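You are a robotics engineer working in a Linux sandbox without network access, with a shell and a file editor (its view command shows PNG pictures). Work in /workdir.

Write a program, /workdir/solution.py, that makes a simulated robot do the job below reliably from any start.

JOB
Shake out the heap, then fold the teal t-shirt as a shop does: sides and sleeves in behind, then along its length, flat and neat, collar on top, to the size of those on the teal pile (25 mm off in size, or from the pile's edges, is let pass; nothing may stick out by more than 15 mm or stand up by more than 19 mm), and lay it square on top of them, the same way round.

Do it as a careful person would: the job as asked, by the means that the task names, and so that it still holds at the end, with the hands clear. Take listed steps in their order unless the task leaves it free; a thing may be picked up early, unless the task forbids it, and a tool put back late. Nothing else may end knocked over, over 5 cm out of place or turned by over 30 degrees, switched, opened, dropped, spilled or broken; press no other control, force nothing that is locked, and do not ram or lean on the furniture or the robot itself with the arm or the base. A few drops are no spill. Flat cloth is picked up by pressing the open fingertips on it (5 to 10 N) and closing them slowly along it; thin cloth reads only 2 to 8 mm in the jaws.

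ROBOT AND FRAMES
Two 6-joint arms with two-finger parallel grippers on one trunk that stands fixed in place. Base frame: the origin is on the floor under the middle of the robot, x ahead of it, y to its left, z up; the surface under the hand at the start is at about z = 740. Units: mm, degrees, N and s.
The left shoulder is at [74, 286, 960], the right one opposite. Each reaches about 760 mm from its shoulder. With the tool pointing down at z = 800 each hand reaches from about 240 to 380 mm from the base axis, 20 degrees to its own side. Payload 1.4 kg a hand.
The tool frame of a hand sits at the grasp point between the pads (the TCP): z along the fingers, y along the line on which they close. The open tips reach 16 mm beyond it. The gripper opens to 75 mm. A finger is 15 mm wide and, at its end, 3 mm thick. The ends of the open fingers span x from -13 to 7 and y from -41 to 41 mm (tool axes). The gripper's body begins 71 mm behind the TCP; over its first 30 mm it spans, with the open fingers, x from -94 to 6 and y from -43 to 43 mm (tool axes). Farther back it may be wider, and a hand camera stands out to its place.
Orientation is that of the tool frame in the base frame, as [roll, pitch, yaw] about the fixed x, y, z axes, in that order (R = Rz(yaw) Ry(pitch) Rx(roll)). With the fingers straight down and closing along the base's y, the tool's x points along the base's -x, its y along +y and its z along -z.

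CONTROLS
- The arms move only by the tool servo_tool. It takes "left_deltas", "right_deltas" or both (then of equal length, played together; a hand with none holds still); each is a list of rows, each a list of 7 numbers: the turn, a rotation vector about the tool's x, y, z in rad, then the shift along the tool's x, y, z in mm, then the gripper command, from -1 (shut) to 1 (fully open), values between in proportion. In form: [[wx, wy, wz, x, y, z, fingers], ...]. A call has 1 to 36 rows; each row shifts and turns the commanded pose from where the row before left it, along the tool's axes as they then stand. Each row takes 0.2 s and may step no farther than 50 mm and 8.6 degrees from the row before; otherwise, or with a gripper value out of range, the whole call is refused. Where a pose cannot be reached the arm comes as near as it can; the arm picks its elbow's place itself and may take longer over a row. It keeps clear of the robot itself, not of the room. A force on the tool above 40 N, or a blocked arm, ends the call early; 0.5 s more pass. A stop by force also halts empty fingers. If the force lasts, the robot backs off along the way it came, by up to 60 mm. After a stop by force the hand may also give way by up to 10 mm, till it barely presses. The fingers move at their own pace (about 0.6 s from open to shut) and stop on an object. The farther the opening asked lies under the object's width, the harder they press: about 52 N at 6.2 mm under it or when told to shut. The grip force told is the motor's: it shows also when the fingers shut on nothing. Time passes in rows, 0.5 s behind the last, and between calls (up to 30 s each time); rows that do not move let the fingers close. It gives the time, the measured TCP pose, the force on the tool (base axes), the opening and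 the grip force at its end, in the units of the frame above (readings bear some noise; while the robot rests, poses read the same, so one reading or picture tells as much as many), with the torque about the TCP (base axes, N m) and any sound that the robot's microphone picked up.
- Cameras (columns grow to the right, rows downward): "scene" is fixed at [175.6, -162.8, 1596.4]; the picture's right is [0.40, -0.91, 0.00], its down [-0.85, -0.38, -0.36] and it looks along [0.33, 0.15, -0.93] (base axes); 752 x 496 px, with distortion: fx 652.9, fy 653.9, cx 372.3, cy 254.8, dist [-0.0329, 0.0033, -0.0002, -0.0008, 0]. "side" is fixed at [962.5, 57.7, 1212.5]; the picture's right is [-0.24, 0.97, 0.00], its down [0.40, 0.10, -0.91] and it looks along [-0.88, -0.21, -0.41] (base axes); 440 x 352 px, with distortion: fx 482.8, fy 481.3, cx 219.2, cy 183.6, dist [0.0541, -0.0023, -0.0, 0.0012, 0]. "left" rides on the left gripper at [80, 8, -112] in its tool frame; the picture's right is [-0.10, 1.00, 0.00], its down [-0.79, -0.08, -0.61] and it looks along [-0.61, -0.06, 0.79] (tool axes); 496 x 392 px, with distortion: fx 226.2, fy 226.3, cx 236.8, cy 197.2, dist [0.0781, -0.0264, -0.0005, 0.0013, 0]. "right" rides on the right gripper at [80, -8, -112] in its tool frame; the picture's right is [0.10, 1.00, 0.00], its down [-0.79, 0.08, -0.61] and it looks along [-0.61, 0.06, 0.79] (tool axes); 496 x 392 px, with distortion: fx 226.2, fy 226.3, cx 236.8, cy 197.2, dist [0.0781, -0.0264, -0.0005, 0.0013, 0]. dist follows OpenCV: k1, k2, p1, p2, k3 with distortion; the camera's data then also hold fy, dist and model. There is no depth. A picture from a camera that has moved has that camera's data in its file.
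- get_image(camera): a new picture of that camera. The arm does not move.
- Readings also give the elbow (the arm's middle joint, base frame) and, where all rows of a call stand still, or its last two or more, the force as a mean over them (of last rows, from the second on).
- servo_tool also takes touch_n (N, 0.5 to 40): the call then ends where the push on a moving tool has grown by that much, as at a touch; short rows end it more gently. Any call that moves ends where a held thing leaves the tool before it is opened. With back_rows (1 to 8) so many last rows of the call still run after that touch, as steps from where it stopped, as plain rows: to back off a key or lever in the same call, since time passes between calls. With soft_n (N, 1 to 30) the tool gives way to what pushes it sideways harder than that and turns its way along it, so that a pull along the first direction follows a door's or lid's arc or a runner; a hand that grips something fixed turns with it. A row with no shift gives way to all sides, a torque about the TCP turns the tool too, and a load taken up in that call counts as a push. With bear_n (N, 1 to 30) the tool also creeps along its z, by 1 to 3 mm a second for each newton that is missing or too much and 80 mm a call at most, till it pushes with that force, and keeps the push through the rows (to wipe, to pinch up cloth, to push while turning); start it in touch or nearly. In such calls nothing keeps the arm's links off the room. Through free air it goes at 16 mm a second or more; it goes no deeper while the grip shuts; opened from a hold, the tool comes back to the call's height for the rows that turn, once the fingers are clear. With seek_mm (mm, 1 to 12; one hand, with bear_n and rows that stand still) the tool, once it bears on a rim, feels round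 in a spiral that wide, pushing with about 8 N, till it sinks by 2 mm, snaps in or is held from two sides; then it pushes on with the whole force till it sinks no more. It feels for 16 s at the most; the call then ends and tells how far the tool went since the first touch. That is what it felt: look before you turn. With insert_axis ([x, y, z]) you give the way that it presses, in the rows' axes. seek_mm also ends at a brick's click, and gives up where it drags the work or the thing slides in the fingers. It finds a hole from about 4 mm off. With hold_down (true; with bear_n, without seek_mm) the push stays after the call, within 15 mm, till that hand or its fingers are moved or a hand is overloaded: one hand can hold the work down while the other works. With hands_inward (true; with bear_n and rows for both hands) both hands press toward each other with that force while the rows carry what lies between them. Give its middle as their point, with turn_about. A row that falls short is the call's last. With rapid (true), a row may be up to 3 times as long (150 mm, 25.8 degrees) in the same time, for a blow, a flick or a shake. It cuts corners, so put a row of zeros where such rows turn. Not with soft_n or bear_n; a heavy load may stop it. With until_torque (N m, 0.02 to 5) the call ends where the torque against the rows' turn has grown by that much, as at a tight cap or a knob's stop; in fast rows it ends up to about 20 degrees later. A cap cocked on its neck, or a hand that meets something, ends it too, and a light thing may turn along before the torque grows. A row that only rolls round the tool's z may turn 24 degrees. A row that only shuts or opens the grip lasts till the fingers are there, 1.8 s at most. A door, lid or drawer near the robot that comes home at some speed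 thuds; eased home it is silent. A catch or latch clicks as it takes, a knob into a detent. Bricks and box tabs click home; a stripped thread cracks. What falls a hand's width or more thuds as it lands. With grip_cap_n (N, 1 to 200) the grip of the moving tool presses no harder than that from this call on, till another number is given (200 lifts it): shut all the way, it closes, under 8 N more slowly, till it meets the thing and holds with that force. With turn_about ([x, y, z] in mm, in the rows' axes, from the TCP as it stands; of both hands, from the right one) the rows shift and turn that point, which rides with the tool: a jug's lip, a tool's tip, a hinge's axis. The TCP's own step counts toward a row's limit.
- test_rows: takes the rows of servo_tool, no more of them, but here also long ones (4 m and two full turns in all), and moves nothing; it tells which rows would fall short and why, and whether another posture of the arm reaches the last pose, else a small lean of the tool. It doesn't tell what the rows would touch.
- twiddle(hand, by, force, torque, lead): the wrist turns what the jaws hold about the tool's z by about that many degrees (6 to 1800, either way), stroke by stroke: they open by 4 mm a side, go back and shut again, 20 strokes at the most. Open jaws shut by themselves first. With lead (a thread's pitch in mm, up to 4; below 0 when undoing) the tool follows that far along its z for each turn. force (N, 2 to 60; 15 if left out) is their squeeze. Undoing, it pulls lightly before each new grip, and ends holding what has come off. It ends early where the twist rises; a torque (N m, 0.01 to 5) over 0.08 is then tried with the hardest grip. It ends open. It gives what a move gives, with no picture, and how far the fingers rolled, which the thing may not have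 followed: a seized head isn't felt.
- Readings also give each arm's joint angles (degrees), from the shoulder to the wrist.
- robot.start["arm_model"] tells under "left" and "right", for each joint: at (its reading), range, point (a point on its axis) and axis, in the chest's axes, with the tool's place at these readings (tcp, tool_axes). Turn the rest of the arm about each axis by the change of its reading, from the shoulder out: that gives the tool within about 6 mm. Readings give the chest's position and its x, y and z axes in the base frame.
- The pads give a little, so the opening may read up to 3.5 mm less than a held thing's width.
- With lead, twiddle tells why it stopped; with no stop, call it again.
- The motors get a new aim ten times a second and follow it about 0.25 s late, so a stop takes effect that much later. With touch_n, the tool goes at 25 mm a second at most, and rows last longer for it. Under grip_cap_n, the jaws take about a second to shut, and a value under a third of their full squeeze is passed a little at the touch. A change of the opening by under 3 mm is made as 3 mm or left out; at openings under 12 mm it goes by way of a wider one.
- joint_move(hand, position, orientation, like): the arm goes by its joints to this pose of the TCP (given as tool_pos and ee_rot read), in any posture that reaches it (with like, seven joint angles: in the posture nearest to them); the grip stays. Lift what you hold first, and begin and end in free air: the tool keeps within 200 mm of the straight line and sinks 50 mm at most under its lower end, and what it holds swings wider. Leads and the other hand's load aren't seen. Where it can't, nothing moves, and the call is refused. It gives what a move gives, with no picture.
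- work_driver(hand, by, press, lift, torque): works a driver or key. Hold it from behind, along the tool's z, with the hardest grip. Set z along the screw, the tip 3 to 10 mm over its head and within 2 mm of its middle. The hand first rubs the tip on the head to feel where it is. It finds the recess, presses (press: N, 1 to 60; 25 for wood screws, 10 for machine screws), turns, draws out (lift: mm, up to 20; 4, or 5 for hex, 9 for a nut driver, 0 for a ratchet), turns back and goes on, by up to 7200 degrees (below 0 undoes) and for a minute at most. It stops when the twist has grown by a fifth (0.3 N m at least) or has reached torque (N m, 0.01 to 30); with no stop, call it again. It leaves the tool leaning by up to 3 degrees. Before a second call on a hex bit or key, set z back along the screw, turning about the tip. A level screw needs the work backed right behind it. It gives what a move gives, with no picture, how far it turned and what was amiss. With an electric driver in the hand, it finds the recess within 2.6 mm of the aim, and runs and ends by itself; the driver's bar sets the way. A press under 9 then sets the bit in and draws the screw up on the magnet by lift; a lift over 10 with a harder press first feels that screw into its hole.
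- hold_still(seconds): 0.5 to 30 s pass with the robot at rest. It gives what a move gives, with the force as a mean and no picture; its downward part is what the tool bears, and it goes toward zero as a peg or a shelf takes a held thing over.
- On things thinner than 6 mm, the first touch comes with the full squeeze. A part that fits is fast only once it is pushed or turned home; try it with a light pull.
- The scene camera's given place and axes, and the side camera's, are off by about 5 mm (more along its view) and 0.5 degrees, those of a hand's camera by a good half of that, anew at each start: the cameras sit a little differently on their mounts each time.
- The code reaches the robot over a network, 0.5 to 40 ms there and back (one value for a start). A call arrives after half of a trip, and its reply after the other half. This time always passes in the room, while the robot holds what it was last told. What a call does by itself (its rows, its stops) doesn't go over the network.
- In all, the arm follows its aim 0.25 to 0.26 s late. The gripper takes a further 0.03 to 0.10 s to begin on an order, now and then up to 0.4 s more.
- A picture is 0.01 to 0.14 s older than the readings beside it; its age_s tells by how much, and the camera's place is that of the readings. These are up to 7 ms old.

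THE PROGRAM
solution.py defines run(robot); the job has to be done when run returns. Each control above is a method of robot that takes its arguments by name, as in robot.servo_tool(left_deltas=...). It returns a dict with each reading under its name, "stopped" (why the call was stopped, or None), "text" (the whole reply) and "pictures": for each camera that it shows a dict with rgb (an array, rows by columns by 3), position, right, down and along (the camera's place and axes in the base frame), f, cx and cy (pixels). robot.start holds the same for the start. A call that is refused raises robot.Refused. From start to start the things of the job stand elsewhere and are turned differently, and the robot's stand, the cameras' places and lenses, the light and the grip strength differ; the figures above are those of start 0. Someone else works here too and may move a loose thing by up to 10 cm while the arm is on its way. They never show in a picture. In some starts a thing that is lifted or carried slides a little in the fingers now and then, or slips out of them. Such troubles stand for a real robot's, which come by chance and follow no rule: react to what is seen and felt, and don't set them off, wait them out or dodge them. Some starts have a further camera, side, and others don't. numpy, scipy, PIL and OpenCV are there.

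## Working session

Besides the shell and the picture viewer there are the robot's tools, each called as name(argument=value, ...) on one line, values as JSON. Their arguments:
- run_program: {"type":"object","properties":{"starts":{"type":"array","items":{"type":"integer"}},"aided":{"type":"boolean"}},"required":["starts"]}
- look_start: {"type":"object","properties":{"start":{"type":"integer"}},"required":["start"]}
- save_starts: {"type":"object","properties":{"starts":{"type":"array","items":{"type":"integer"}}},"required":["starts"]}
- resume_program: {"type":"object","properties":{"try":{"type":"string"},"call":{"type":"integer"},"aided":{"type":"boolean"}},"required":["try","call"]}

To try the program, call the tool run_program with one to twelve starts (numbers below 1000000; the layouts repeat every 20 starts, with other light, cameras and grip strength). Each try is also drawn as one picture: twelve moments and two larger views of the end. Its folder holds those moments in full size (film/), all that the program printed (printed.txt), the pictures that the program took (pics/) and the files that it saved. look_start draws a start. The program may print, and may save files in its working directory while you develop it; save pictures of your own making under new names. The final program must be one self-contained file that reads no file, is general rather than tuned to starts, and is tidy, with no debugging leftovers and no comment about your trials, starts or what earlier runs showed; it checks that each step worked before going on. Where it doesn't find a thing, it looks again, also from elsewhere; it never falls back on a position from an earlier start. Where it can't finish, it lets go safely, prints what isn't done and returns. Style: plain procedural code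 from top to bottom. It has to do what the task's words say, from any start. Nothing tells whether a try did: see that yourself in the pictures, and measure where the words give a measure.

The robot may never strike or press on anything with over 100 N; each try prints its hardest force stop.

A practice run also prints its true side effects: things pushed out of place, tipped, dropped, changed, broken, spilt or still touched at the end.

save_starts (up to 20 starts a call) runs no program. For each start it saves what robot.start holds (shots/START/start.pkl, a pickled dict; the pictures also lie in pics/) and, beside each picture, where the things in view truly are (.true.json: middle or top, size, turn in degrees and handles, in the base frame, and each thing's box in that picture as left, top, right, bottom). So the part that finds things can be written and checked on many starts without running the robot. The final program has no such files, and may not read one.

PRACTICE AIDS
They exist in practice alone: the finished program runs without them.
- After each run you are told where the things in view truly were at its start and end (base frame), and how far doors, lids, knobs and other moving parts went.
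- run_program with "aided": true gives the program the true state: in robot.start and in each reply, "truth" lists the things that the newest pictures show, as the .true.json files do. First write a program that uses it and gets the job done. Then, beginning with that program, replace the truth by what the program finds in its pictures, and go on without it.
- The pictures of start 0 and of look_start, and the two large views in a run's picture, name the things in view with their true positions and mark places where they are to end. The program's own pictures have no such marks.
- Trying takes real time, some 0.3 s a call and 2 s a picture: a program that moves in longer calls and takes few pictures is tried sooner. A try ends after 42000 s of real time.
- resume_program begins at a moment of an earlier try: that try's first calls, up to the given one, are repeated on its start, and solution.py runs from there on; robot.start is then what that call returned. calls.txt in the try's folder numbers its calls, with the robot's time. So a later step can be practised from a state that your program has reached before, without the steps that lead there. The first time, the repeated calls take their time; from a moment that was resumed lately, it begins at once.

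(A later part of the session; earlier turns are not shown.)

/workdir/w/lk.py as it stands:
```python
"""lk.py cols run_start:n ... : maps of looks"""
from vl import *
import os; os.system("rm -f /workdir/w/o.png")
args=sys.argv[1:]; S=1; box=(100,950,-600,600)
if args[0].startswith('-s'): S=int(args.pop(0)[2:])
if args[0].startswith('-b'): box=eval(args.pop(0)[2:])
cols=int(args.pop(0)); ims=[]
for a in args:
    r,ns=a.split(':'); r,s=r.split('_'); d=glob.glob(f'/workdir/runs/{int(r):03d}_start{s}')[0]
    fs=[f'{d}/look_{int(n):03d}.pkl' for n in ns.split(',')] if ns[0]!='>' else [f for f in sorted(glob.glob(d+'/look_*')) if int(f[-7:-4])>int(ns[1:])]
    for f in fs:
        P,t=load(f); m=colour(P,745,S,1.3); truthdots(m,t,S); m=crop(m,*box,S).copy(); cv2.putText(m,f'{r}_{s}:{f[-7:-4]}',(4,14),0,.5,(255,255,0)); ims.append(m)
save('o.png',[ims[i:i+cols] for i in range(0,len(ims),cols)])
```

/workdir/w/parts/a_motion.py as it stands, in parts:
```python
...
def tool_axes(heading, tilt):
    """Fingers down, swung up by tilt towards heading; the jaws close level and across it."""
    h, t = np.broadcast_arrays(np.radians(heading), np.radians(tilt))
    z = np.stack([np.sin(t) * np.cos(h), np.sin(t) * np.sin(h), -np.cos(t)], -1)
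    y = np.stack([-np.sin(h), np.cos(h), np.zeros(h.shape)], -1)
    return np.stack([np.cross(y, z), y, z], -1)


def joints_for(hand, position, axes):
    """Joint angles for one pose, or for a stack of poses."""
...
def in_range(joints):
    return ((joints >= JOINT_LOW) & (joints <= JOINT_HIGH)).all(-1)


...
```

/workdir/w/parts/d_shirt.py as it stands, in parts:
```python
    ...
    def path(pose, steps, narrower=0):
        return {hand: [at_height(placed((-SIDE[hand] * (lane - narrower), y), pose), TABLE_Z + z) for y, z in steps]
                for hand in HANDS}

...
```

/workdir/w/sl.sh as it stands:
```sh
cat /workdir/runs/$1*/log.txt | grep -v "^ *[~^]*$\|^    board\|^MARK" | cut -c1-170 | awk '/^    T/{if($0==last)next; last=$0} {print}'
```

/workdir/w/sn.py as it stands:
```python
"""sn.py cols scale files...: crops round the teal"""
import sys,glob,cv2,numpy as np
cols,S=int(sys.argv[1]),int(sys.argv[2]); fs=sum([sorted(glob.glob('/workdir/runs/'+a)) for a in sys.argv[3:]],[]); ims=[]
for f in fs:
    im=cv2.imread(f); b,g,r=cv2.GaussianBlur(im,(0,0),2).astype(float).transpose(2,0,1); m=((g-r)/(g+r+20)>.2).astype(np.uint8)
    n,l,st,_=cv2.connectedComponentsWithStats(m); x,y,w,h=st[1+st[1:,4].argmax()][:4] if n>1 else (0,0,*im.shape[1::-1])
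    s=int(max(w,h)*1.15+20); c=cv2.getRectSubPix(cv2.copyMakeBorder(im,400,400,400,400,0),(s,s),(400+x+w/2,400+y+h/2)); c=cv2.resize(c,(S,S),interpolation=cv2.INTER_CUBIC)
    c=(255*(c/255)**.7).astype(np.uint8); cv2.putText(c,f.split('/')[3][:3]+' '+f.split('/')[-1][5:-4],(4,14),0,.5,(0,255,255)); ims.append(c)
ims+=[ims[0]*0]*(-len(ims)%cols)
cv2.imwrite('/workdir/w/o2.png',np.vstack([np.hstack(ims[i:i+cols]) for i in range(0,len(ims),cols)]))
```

```bash
cd /workdir && sh w/sl.sh 057; python3 w/sn.py 4 440 '057*/snap*side*'
```

```text
#129 2r 181.3s 10R  |l 333,258,1112 e-1,-3,1 F-1,-0,-1 w44.6 |r 343,-298,1116 e6,2,4 F0,-1,-0 w45.2
#130 2r 183.1s 6R  |r 591,-360,824 e3,-8,6 F1,-1,1 w30.2
#131 3r 184.0s 2  |r 591,-358,776 e3,-6,11 F1,-0,-0 w30.2
#132 7r 185.0s 2  |r 596,-355,759 e8,-4,19 F-1,-1,3 w30.2
#133 56r 191.2s 27  |r 310,102,763 e4,-2,19 F2,-1,5 w30.2
#134 9r 192.2s 2  |r 309,104,762 e7,-2,18 F1,-1,8 w30.2
#135 8r 193.1s 2  |r 310,103,764 e1,-1,2 F-0,-1,0 w30.2
#136 8r 194.7s 5  |r 313,102,938 e1,-2,-5 F4,4,1 w30.2
#137 2r 196.7s 7R  |r 342,-298,1114 e5,2,3 F2,-0,2 w30.2
    T [[743, 238, 762], [832, 156, 750], [374, 98, 748], [403, -35, 761]] neck [254, 32, 742] open 0.44 top 791.0
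#138 2r 199.0s 9R  |l 469,166,1037 e-1,-3,3 F-3,-1,-1 w0.0 |r 352,-112,1103 e1,3,3 F0,0,-0 w0.0
#141 3r 202.7s 15R  |l 372,88,1204 e2,-2,-1 F0,-1,3 w0.0 |r 443,-522,1090 e-2,-2,2 F-3,0,-3 w0.0
#144 2r 205.0s 8R  |l 336,258,1112 e2,-3,1 F2,-1,2 w0.0 |r 340,-303,1112 e3,-3,0 F1,0,1 w0.0
LOOK 144
chest [904.1  32.  -89.3] 0.8823529411764706
lane 122.75 {'left': -649.5, 'right': -651.5}
#145 2r 207.5s 8R  |l 263,143,834 e6,-3,7 F-0,-1,1 w44.8 |r 263,-106,825 e4,1,5 F0,1,1 w45.0
#146 3r 208.5s 2  |l 262,142,782 e5,-4,8 F0,-1,2 w44.8 |r 264,-105,771 e5,3,4 F-1,0,2 w45.0
#147 11r 209.6s 3  |l 262,136,765 e10,-13,16 F-1,2,11 w44.8 |r 269,-102,756 e13,8,15 F-2,-3,16 w45.0
#148 14r 210.8s 1  |l 270,132,767 e18,-17,18 F0,-1,7 w1.7 |r 278,-96,756 e23,14,15 F-0,-2,12 w2.7
#149 44r 214.6s 16R  |l 590,150,819 e0,-1,9 F-7,2,0 w1.7 |r 593,-101,808 e-0,2,9 F-7,-0,1 w2.7
    T [[744, 237, 762], [832, 153, 750], [497, 99, 770], [486, -26, 759]] neck [573, 31, 796] open 0.3 top 828.0
#152 15r 215.9s 3  |l 598,144,776 e8,-3,22 F-0,0,4 w1.7 |r 601,-94,763 e8,5,20 F-6,-2,4 w2.7
    T [[745, 237, 762], [833, 153, 750], [499, 98, 768], [490, -27, 758]] neck [604, 35, 773] open 0.3 top 794.0
#155 30r 218.4s 9  |l 399,175,774 e30,-14,19 F4,0,4 w1.7 |r 399,-48,759 e25,9,14 F3,0,3 w2.7
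    T [[686, 178, 762], [719, 63, 749], [321, 141, 769], [303, 17, 760]] neck [421, 74, 772] open 0.34 top 791.0
#158 11r 219.4s 2  |l 401,172,780 e2,-2,5 F-2,0,0 w1.7 |r 401,-48,764 e2,-0,4 F-2,-1,1 w2.7
    T [[686, 178, 762], [719, 63, 749], [319, 141, 768], [302, 17, 760]] neck [428, 74, 762] open 0.34 top 794.0
PEEK 159
hem [701.6 116.1 -85. ] 0.7532467532467533 -80.78722194028747 [705.2  69.7 -89.3]
#160 31r 222.4s 10  |l 574,218,827 e3,-3,8 F-6,1,0 w1.7 |r 612,-34,810 e1,0,5 F0,1,0 w2.7
    T [[692, 180, 762], [726, 67, 746], [502, 157, 763], [441, 61, 749]] neck [590, 99, 814] open 0.28 top 834.0
#163 14r 223.8s 4  |l 581,214,774 e10,-4,20 F0,1,4 w1.7 |r 619,-26,758 e10,5,17 F-3,-0,4 w2.7
    T [[694, 181, 762], [731, 70, 746], [502, 158, 761], [441, 61, 749]] neck [608, 106, 769] open 0.28 top 790.0
#166 26r 226.1s 8R  |l 426,180,775 e28,-8,18 F3,0,4 w1.7 |r 462,-48,760 e23,7,15 F4,1,4 w2.7
    T [[555, 154, 762], [583, 35, 747], [362, 137, 761], [297, 42, 749]] neck [460, 79, 767] open 0.27 top 788.0
#169 10r 227.2s 2  |l 430,179,780 e4,-0,5 F-1,1,1 w1.7 |r 464,-48,766 e2,-0,6 F-4,-1,1 w2.7
    T [[555, 154, 762], [583, 34, 747], [362, 137, 761], [297, 42, 749]] neck [465, 79, 764] open 0.27 top 790.0
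#170 37r 230.8s 14  |l 572,217,793 e2,-0,9 F-3,0,0 w1.7 |r 608,-35,776 e-1,3,6 F4,1,1 w2.7
    T [[567, 163, 748], [593, 40, 746], [508, 161, 768], [439, 73, 748]] neck [588, 101, 783] open 0.25 top 804.0
#173 12r 232.0s 1  |l 574,217,793 e4,-0,10 F-2,1,0 w45.2 |r 608,-35,777 e-1,3,7 F-3,0,1 w45.4
#176 7r 232.9s 1  |l 574,217,793 e4,-0,10 F-2,1,1 w45.2 |r 608,-35,777 e-1,3,7 F-2,-0,0 w45.4
#177 16r 234.7s 5  |l 570,220,950 e-1,2,-9 F-2,0,-2 w45.2 |r 608,-40,933 e-2,0,-9 F7,2,0 w45.4
#178 2r 236.8s 8R  |l 333,260,1116 e-1,-1,4 F2,1,3 w45.2 |r 346,-301,1116 e9,-1,5 F2,-0,1 w45.4
    T [[567, 165, 749], [593, 40, 743], [508, 162, 767], [439, 73, 748]] neck [623, 117, 742] open 0.27 top 779.0
#179 2r 239.1s 9R  |l 470,166,1039 e-1,-3,5 F-2,-1,-1 w0.0 |r 353,-114,1100 e1,1,-0 F-0,-1,-1 w0.0
#182 3r 242.8s 15R  |l 369,91,1208 e-1,1,3 F2,-1,2 w0.0 |r 444,-520,1093 e0,-0,5 F-1,0,-1 w0.0
#185 2r 245.1s 8R  |l 337,260,1114 e2,-2,2 F2,-1,3 w0.0 |r 337,-303,1116 e0,-3,5 F0,0,1 w0.0
LOOK 185
```

View /workdir/w/o2.png

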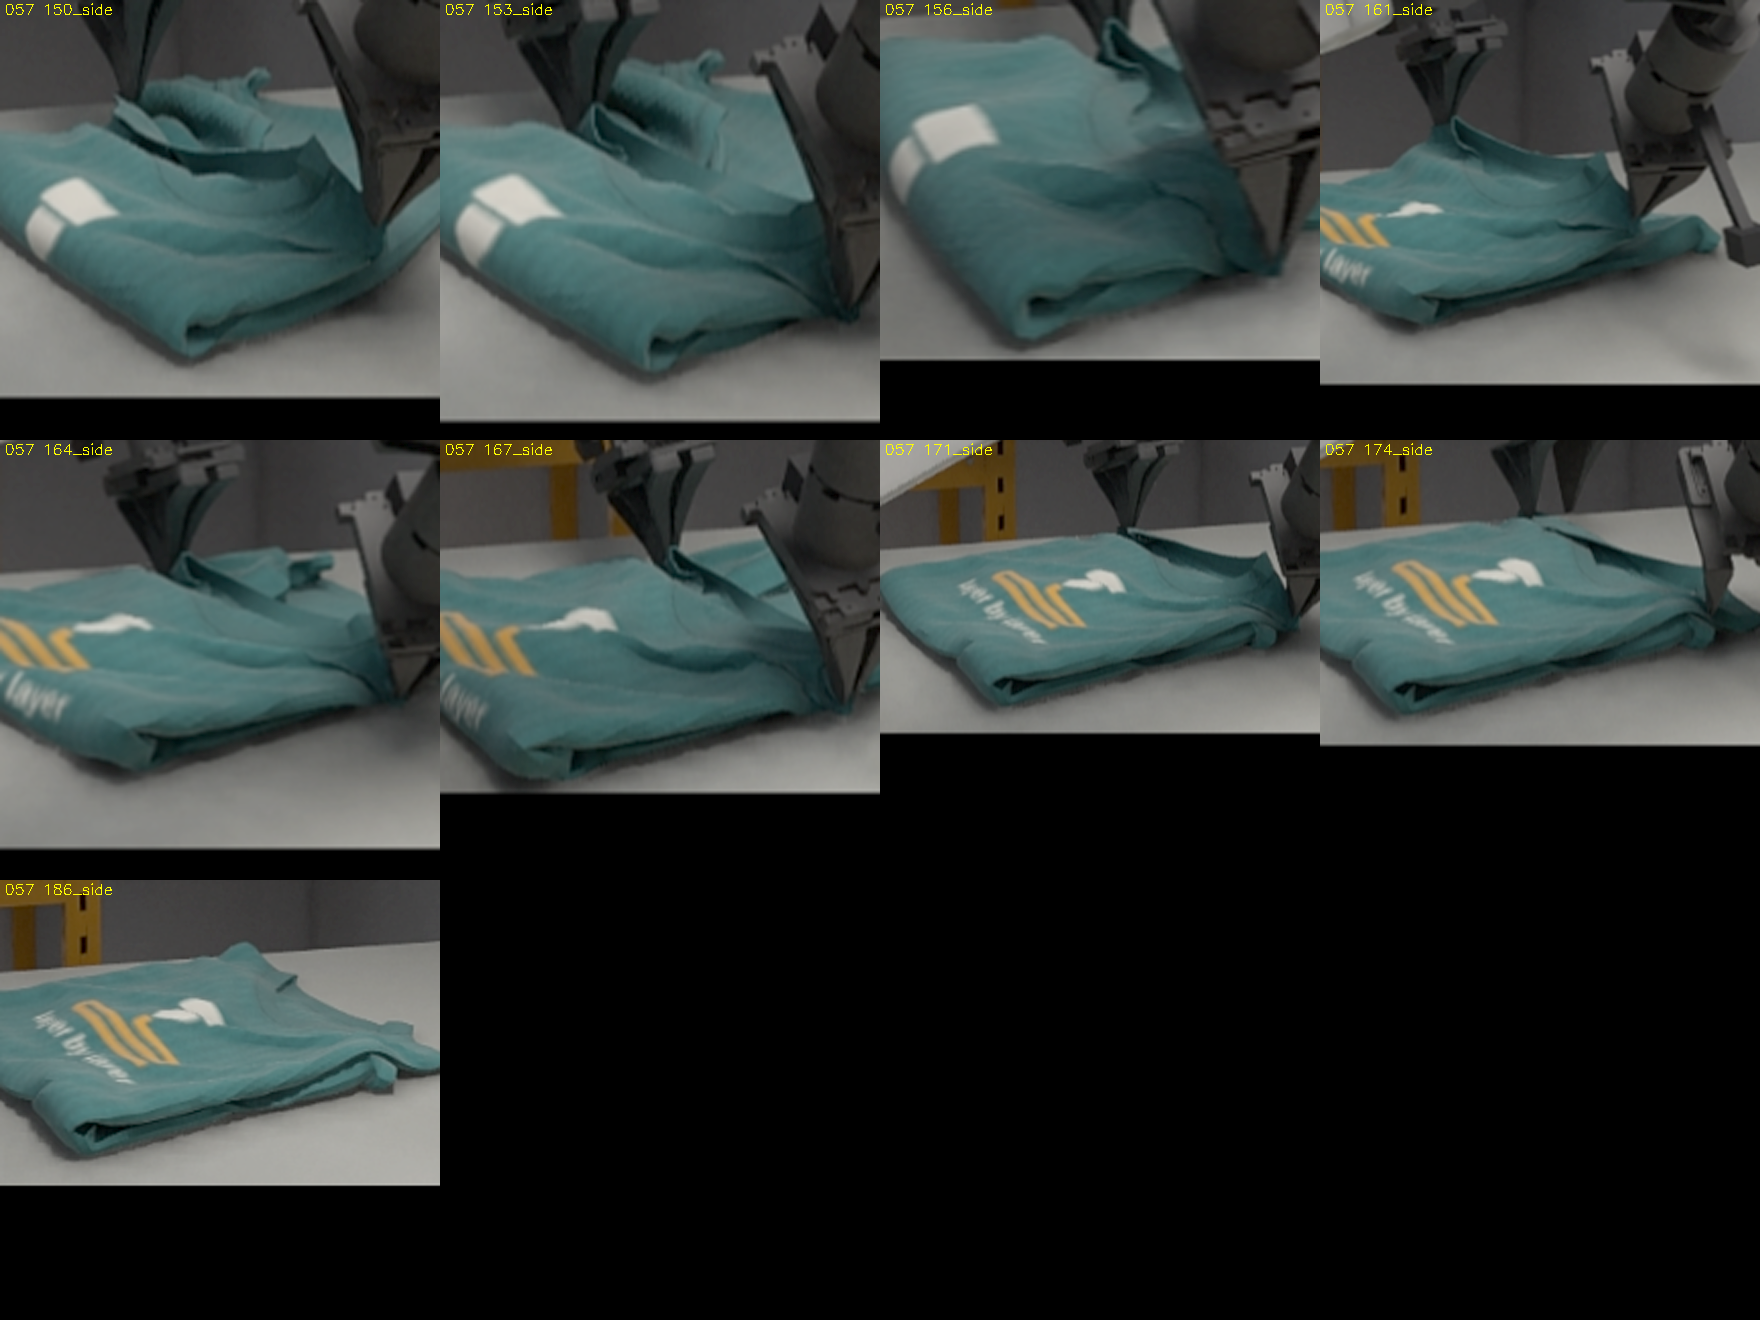

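```bash
cd /workdir && python3 w/lk.py -s2 -b150,900,-250,400 2 '57_25:>130'
```

```text
(no output)
```

View /workdir/w/o.png

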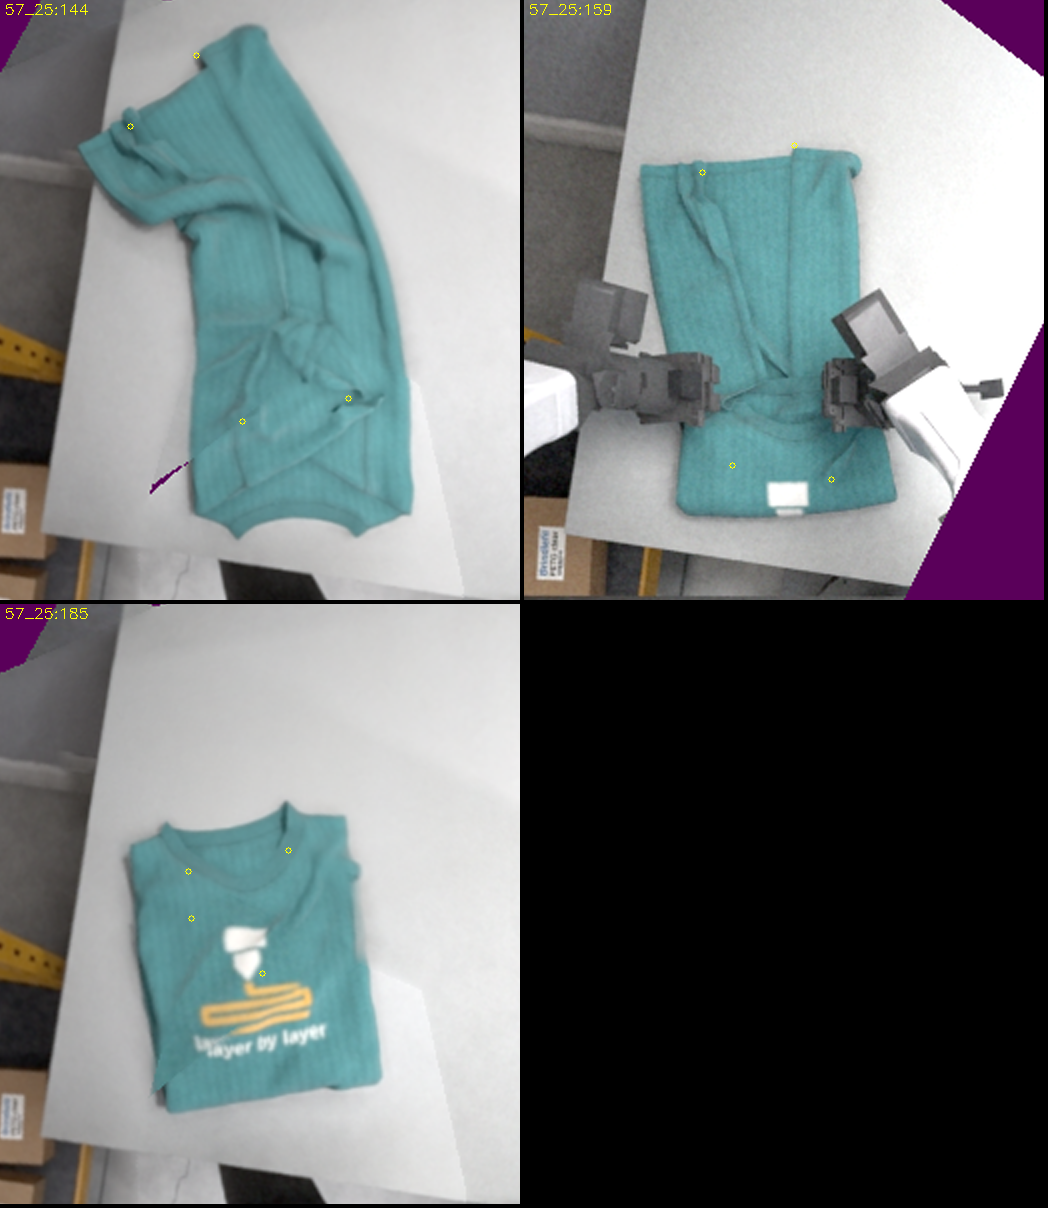

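```bash
cd /workdir && cat runs/045_start25/solution.py; sh w/sl.sh 045 | head -40; sed -n '/^def bring_board/,$p' w/parts_D/d_shirt.py; cat w/drv_probe.py
```

```text
import sys; sys.path.insert(0,'/workdir/w')
import devrun; from devrun import mark, snap
from d_shirt import *
import d_shirt as d, traceback
def steps(*fs):
    for f in fs: f(); mark(f.__name__)
def run(r):
    R=devrun.begin(r,'/workdir/runs/039_start25/st/129.pkl'); R.n=129
    try:
        def ax(h,t,r): return tool_axes(h,t)@Rotation.from_euler('z',r,degrees=True).as_matrix()
        A={'left':ax(0,56,-90),'right':ax(0,60,90)}
        def q(h,x,z,g):
            a=A[h]; up=a[:,1]*np.sign(a[2,1]); tip=np.array([x,Y[h],TABLE_Z+z+Z[h]]); j=true_joints(h,tip-16*a[:,2]+up*(g/2+3),a); assert in_range(j),j; return j
        def go(*st,pace=20): sweep({h:[q(h,E[h]+x,z,g) for x,z,g in st] for h in HANDS},pace,st[-1][2]/37.5-1)
        Y={'left':195,'right':-350}; E={'left':528,'right':534}; Z={h:0 for h in HANDS}
        SS=('left','right')
        go((-20,150,40),(-20,25,40),pace=100); go((-20,-18,40)); snap(SS)
        Z={h:-18+(measured(h)-aim[h][0])[2] for h in HANDS}; print(Z)
        go((-20,-4,40),(5,-4,40),pace=10); go((30,-4,40),pace=10); snap(SS)
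        for g in (20,0): go((30,-4,g))
        snap(SS); holding.update(HANDS)
        go((40,90,0)); snap(SS)
        go((28,0,0)); holding.clear(); go((28,0,30)); go((-30,5,30),(-40,60,30)); snap(SS); retire(HANDS); d.look()

    except Exception: traceback.print_exc(file=sys.stdout)
#130 2r 183.1s 8R  |l 501,189,830 e6,-3,10 F0,0,1 w39.7 |r 512,-346,788 e-0,1,4 F0,-0,1 w40.3
#131 1r 184.3s 3  |l 498,190,793 e3,-2,17 F-9,1,9 w39.5 |r 513,-346,757 e1,1,15 F-5,0,8 w40.1
{'left': -1.4237271545832755, 'right': -2.7014058531227647}
#134 4r 185.9s 5  |l 525,188,802 e6,-5,13 F-2,1,2 w39.7 |r 539,-348,762 e3,-1,9 F0,-1,2 w40.3
#135 9r 187.0s 3  |l 546,190,797 e1,-2,8 F-1,0,1 w39.7 |r 562,-348,758 e1,-1,6 F-2,-1,1 w40.3
#138 11r 188.4s 1  |l 543,190,787 e4,-2,7 F0,-1,1 w19.8 |r 559,-349,750 e3,-1,6 F0,1,1 w20.3
#139 7r 189.1s 1  |l 542,190,787 e8,-3,15 F0,-1,2 w4.0 |r 558,-349,748 e6,-1,12 F1,0,2 w4.8
#142 14r 190.7s 5  |l 544,189,863 e0,-3,-3 F1,-1,-1 w4.0 |r 563,-347,826 e1,0,-3 F2,-0,-3 w4.2
    T [[599, 240, 800], [715, 253, 747], [590, -283, 783], [697, -246, 764]] neck [660, -404, 773] open 0.47 top 843.0
#145 15r 192.4s 5  |l 536,190,788 e5,-3,12 F-0,0,2 w4.0 |r 554,-347,749 e4,0,10 F-2,1,3 w4.2
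    T [[604, 243, 750], [715, 253, 747], [581, -285, 745], [697, -246, 765]] neck [657, -408, 742] open 0.49 top 783.0
#146 11r 193.6s 1  |l 540,191,791 e-0,-1,3 F-1,1,-0 w29.8 |r 560,-346,754 e3,1,2 F-1,-0,0 w30.0
#147 9r 195.3s 6  |l 472,193,849 e-0,1,0 F1,0,-3 w30.0 |r 494,-348,811 e5,-1,-1 F2,0,-3 w30.0
#150 2r 197.8s 9R  |l 333,256,1110 e-2,-5,-1 F-1,0,-2 w30.0 |r 338,-299,1104 e1,1,-7 F-2,-1,-4 w30.0
#151 2r 200.1s 9R  |l 469,167,1039 e-2,-2,5 F-2,-0,-1 w0.0 |r 351,-114,1101 e-1,1,1 F1,-0,1 w0.0
#154 3r 203.8s 15R  |l 373,89,1205 e3,-1,0 F2,-2,2 w0.0 |r 443,-518,1094 e-2,2,6 F-0,0,1 w0.0
#157 2r 206.0s 8R  |l 335,257,1114 e0,-4,2 F1,-1,2 w0.0 |r 340,-302,1112 e3,-2,1 F2,-1,3 w0.0
LOOK 157
    T [[603, 243, 750], [715, 253, 747], [581, -285, 745], [696, -245, 765]] neck [657, -408, 742] open 0.51 top 783.0
def bring_board():
    """Slides the board up to the folded shirt, where both hands can lay that on the pile."""
    def room(pose):
        return COLLAR - local(placed(rectangle(*BOARD_SIZE), pose), world["strip"])[:, 1].max()

    def in_reach(pose):
        return 385 < pose[0] and awkwardness("left", at_height(placed((135, 115), pose), PILE_Z + 15), -55, 0.3) < 7

    pictures = look()
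    find_board(pictures)
    _, world["strip"] = find_strip(pictures, (-380, -540))
    goal = min((pose for pose in board_places(1, world["strip"][2]) if room(pose) > 45),
               key=lambda pose: np.linalg.norm((pose[:2] - (420, -150)) * (2, 1)))
    print("packet", world["strip"], "board goal", goal, in_reach(goal), in_reach(goal - (0, 20, 0)))
    move_board(goal, lambda pose: in_reach(pose) and pose[1] > goal[1] - 30)


def stack():
    """Takes the folded shirt by its open end, turns it, and lays it over onto the pile."""
    pictures = look()
    find_board(pictures)
    field, strip = find_strip(pictures, (-380, -540))
    crease = -300 + edge_at(field, strip, (100, -300), (-100, -300))
    near, far = side_edges(field, strip, -570)
    print("packet", strip, "length", crease - COLLAR, "width", far - near)
    grip, half = -608, (far - near) / 2 - 24
    held = moved(strip, (0, grip)) - (0, 0, 90)   # x towards the collar, as in the board's frame
    pinch({hand: placed((0, SIDE[hand] * half), held) for hand in HANDS}, {"left": strip[2] + 15, "right": strip[2] + 15}, 1)
    pile = moved(world["board"], (-8, 4)) + (0, 0, 1)
    end, hanging = moved(pile, ((crease + COLLAR) / 2 - grip, 0)), crease - grip

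    def path(*steps):
        return {hand: [at_height(placed((x, SIDE[hand] * (half + 4)), pose), z) for pose, x, z in steps] for hand in HANDS}

    top = PILE_Z + hanging + 40
    carry(path((held, -10, TABLE_Z + 50), (held, -150, top)), pace=35, firmness=0.3)
    devrun.snap(("side", "scene"))
    turning = [(pose, 0, top) for pose in np.linspace(moved(held, (-150, 0)), moved(end, (-hanging, 0)), 5)[1:]]
    headings = {hand: pile[2] + STACK_HEADINGS[hand] for hand in HANDS}
    carry(path(*turning), headings, 35, 0.3)
    devrun.snap(("side", "scene"))
    carry(path((end, -hanging, top - 60), (end, -0.45 * hanging, PILE_Z + 0.6 * hanging), (end, -10, PILE_Z + 60), (end, 0, PILE_Z + 15)),
          headings, 30, 0.3)
    devrun.snap(("side", "scene"))
    let_go(HANDS)
    retire(HANDS)


def put_board_back():
    home = world["home"]
    move_board(home, lambda pose: abs(local(home[:2], pose)[1]) < 15)
import sys; sys.path.insert(0,'/workdir/w')
import devrun,probe,pickle,traceback,t_fake
from d_shirt import *
import d_shirt as d
def run(r):
    devrun.begin(r); F=probe.Probe(r); devrun.setall('robot',F); devrun.snap=lambda *a:print(F.k,np.array([stance(h) for h in HANDS]).ravel().round(),end=" ")
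    d.print=lambda *a:0
    for s in (20,25,22,32,38):
        t_fake.rig(F,s)
        for fs in ((make_room,take_heap,take_one_side,spread_out,fold_first_side),(fold_second_side,draw_nearer),(fold_length,),(bring_board,stack)):
            F.reset()
            try:
                for f in fs: f()
            except Trouble as e: print(e)
            print(s,f.__name__,F.bad)
```

```bash
cd /workdir && cat w/probe.py; cat > w/t2.py <<'E'
import sys; sys.path[:0]=['/workdir/w','/workdir/w/parts']
from c_hands import *
np.set_printoptions(precision=0,suppress=True,linewidth=200)
def ax(h,t,r): return tool_axes(h,t)@Rotation.from_euler('z',r,degrees=True).as_matrix()
for x,y,z in ((660,110,0),(645,110,0),(630,110,0),(630,110,80),(560,110,80),(450,110,80),(350,110,80),(300,110,70),(270,110,60),(250,110,55),(250,170,55),(235,110,55)):
    print(x,y,z)
    for t in (30,38,45,52,58):
        ok=[]
        for h in range(-130,-30,5):
            a=ax(h,t,-90); tip=np.array([x,y,740+z]); p=tip-14*a[:,2]; j=joints_for('left',p,a)
            cam=p+a@(80,8,-112); body=p+a@(-44,0,-100)
            if in_range(j) and (np.abs(cam)>(201,490,892)).any() and (np.abs(body)>(252,540,1060)).any(): ok.append(h)
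        if ok:
            h=min(ok,key=lambda h:abs(h+90)); a=ax(h,t,-90); p=tip-14*a[:,2]
            print('   t',t,ok[0],ok[-1],joints_for('left',p,a),'cam',p+a@(80,8,-112),'body',p+a@(-44,0,-100))
E
python3 w/t2.py
```

```text
"""a robot that only asks test_rows"""
from fake import *
import re
class Probe(Fake):
    def __init__(s,real):
        Fake.__init__(s,2000); s.real=real; s.base={h:[aim[h][0].copy(),aim[h][1].copy()] for h in HANDS}; s.bad=[]; s.reset()
    def reset(s):
        holding.clear(); s.bad=[]
        for h in HANDS: s.p[h]=s.base[h]+[1.]; aim[h]=s.base[h]+[1.]
        readings.update(s.rd()); s.k=0
    def servo_tool(s,rapid=False,**k):
        rows={}; n=len(next(iter(k.values()))); s.k+=1
        for h in HANDS:
            p,A=s.base[h]; q,B,g=s.p[h]
            rows[h+'_deltas']=([[*map(float,Rotation.from_matrix(A.T@B).as_rotvec()),*map(float,A.T@(q-p)),g]]+k.get(h+'_deltas',[[0]*6+[g]]*n))[:36]
        t=s.real.test_rows(**rows)['text']
        f=re.findall(r'row (\d+): (?:the arm would )?([^;]*); short by ([\d.]+)',t)
        if f: s.bad.append((s.k,n,re.findall(r"short: (rows? [^(]*)",t)[:1],{x[1] for x in f},max(float(x[2]) for x in f)))
        elif 'short' in t and s.k==1 and not hasattr(s,'told'): s.told=1; print(t)
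        return Fake.servo_tool(s,rapid,**k)
660 110 0
   t 30 -35 -35 [-10.  79.  36.  37. -12. -68.] cam [557.  85. 845.] body [639. 179. 839.]
   t 38 -50 -35 [ -8.  84.  30.  36. -24. -54.] cam [545. 123. 834.] body [649. 192. 830.]
   t 45 -55 -35 [ -6.  83.  36.  28. -32. -51.] cam [540. 142. 823.] body [650. 201. 821.]
   t 52 -60 -35 [ -5.  86.  34.  24. -40. -48.] cam [539. 160. 811.] body [653. 210. 810.]
   t 58 -60 -35 [ -4.  83.  44.  11. -45. -51.] cam [535. 166. 800.] body [650. 216. 800.]
645 110 0
   t 30 -45 -35 [-10.  80.  33.  42. -17. -59.] cam [539. 103. 845.] body [636. 181. 839.]
   t 38 -55 -35 [ -8.  81.  34.  37. -27. -49.] cam [531. 133. 834.] body [641. 193. 830.]
   t 45 -60 -35 [ -6.  82.  37.  31. -35. -46.] cam [528. 152. 823.] body [643. 202. 821.]
   t 52 -65 -35 [ -4.  86.  32.  30. -43. -42.] cam [528. 171. 811.] body [647. 210. 810.]
   t 58 -65 -35 [ -3.  84.  42.  17. -48. -46.] cam [526. 177. 800.] body [644. 216. 800.]
630 110 0
   t 30 -50 -35 [-10.  77.  39.  40. -19. -54.] cam [524. 112. 845.] body [627. 182. 839.]
   t 38 -60 -35 [ -7.  80.  37.  38. -29. -44.] cam [519. 143. 834.] body [633. 193. 830.]
   t 45 -65 -35 [ -6.  82.  36.  35. -37. -40.] cam [517. 162. 823.] body [636. 202. 821.]
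   t 52 -70 -35 [ -4.  88.  28.  36. -46. -36.] cam [519. 181. 811.] body [641. 209. 810.]
   t 58 -70 -35 [ -3.  85.  38.  25. -51. -39.] cam [517. 187. 800.] body [638. 216. 800.]
630 110 80
   t 30 -50 -35 [-10.  73.  30.  54. -19. -54.] cam [524. 112. 925.] body [627. 182. 919.]
   t 38 -60 -35 [ -7.  74.  31.  50. -29. -44.] cam [519. 143. 914.] body [633. 193. 910.]
   t 45 -65 -35 [ -6.  74.  34.  45. -37. -40.] cam [517. 162. 903.] body [636. 202. 901.]
   t 52 -70 -35 [ -4.  78.  29.  45. -46. -36.] cam [519. 181. 891.] body [641. 209. 890.]
   t 58 -70 -35 [ -3.  74.  42.  32. -51. -39.] cam [517. 187. 880.] body [638. 216. 880.]
560 110 80
   t 30 -80 -35 [-10.  71.  32.  66. -28. -23.] cam [469. 165. 925.] body [593. 174. 919.]
   t 38 -85 -35 [ -8.  75.  28.  68. -37. -16.] cam [473. 187. 914.] body [598. 184. 910.]
   t 45 -85 -35 [ -6.  72.  37.  60. -44. -16.] cam [472. 197. 903.] body [597. 194. 901.]
   t 52 -85 -35 [ -5.  71.  43.  54. -51. -16.] cam [471. 207. 891.] body [596. 203. 890.]
   t 58 -85 -35 [ -4.  71.  46.  49. -57. -16.] cam [471. 214. 880.] body [595. 210. 880.]
450 110 80
   t 30 -125 -35 [-13.  44.  83.  46. -29. -15.] cam [370. 180. 925.] body [494. 167. 919.]
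   t 38 -120 -35 [-10.  45.  86.  42. -37. -13.] cam [370. 194. 914.] body [494. 180. 910.]
   t 45 -115 -35 [ -8.  46.  88.  39. -44. -12.] cam [370. 205. 903.] body [494. 191. 901.]
   t 52 -110 -35 [ -6.  47.  89.  36. -52. -10.] cam [370. 214. 891.] body [494. 200. 890.]
   t 58 -110 -35 [ -5.  49.  90.  34. -58.  -9.] cam [370. 221. 880.] body [494. 207. 880.]
350 110 80
   t 30 -130 -35 [-17.  25. 115.  31. -29. -19.] cam [270. 180. 925.] body [394. 167. 919.]
   t 38 -130 -35 [-13.  26. 117.  26. -37. -17.] cam [270. 194. 914.] body [394. 180. 910.]
   t 45 -130 -35 [-11.  28. 119.  22. -44. -15.] cam [270. 205. 903.] body [394. 191. 901.]
   t 52 -130 -45 [ -8.  30. 121.  19. -51. -13.] cam [270. 214. 891.] body [394. 200. 890.]
   t 58 -125 -50 [ -6.  33. 121.  16. -57. -12.] cam [270. 221. 880.] body [394. 207. 880.]
300 110 70
   t 30 -130 -35 [-19.  18. 128.  22. -28. -22.] cam [220. 180. 915.] body [344. 167. 909.]
   t 38 -130 -45 [-16.  19. 131.  17. -36. -19.] cam [220. 194. 904.] body [344. 180. 900.]
   t 45 -130 -55 [-12.  21. 133.  13. -44. -17.] cam [220. 205. 893.] body [344. 191. 891.]
   t 52 -130 -80 [-10.  24. 135.   9. -51. -15.] cam [220. 214. 881.] body [344. 200. 880.]
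   t 58 -130 -80 [ -7.  27. 135.   6. -57. -14.] cam [220. 221. 870.] body [344. 207. 870.]
270 110 60
   t 30 -130 -40 [-21.  15. 136.  17. -28. -24.] cam [190. 180. 905.] body [314. 167. 899.]
   t 38 -130 -60 [-17.  16. 139.  11. -36. -22.] cam [190. 194. 894.] body [314. 180. 890.]
   t 45 -130 -100 [-15.  24. 133.  19. -45.  -7.] cam [208. 217. 883.] body [327. 182. 881.]
   t 52 -130 -100 [-12.  27. 133.  18. -52.  -3.] cam [209. 227. 871.] body [329. 191. 870.]
   t 58 -130 -100 [-10.  31. 132.  18. -58.   1.] cam [211. 233. 860.] body [330. 198. 860.]
250 110 55
   t 30 -130 -55 [-23.  13. 142.  13. -27. -26.] cam [170. 180. 900.] body [294. 167. 894.]
   t 38 -130 -110 [-21.  23. 130.  26. -38.  -1.] cam [204. 216. 889.] body [315. 161. 885.]
   t 45 -130 -110 [-17.  27. 130.  27. -45.   4.] cam [207. 226. 878.] body [319. 171. 876.]
   t 52 -130 -110 [-14.  31. 128.  28. -52.   9.] cam [210. 235. 866.] body [322. 179. 865.]
   t 58 -130 -105 [-11.  32. 132.  22. -58.   7.] cam [201. 238. 855.] body [318. 192. 855.]
250 170 55
   t 30 -130 -60 [-10.  11. 143.  20. -30. -11.] cam [170. 240. 900.] body [294. 227. 894.]
   t 38 -130 -110 [ -9.  23. 131.  35. -37.  14.] cam [204. 276. 889.] body [315. 221. 885.]
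   t 45 -130 -110 [ -5.  27. 129.  38. -43.  20.] cam [207. 286. 878.] body [319. 231. 876.]
   t 52 -130 -110 [ -2.  33. 126.  42. -49.  27.] cam [210. 295. 866.] body [322. 239. 865.]
   t 58 -130 -105 [  1.  36. 127.  41. -54.  29.] cam [201. 298. 855.] body [318. 252. 855.]
235 110 55
   t 30 -130 -70 [-24.  10. 145.  11. -27. -28.] cam [155. 180. 900.] body [279. 167. 894.]
   t 38 -130 -120 [-23.  25. 127.  33. -38.   8.] cam [208. 223. 889.] body [308. 149. 885.]
   t 45 -130 -115 [-19.  27. 130.  30. -45.   8.] cam [203. 230. 878.] body [309. 164. 876.]
   t 52 -130 -115 [-16.  31. 128.  32. -51.  14.] cam [207. 238. 866.] body [313. 173. 865.]
   t 58 -130 -115 [-14.  36. 125.  36. -56.  20.] cam [209. 244. 855.] body [316. 179. 855.]
```

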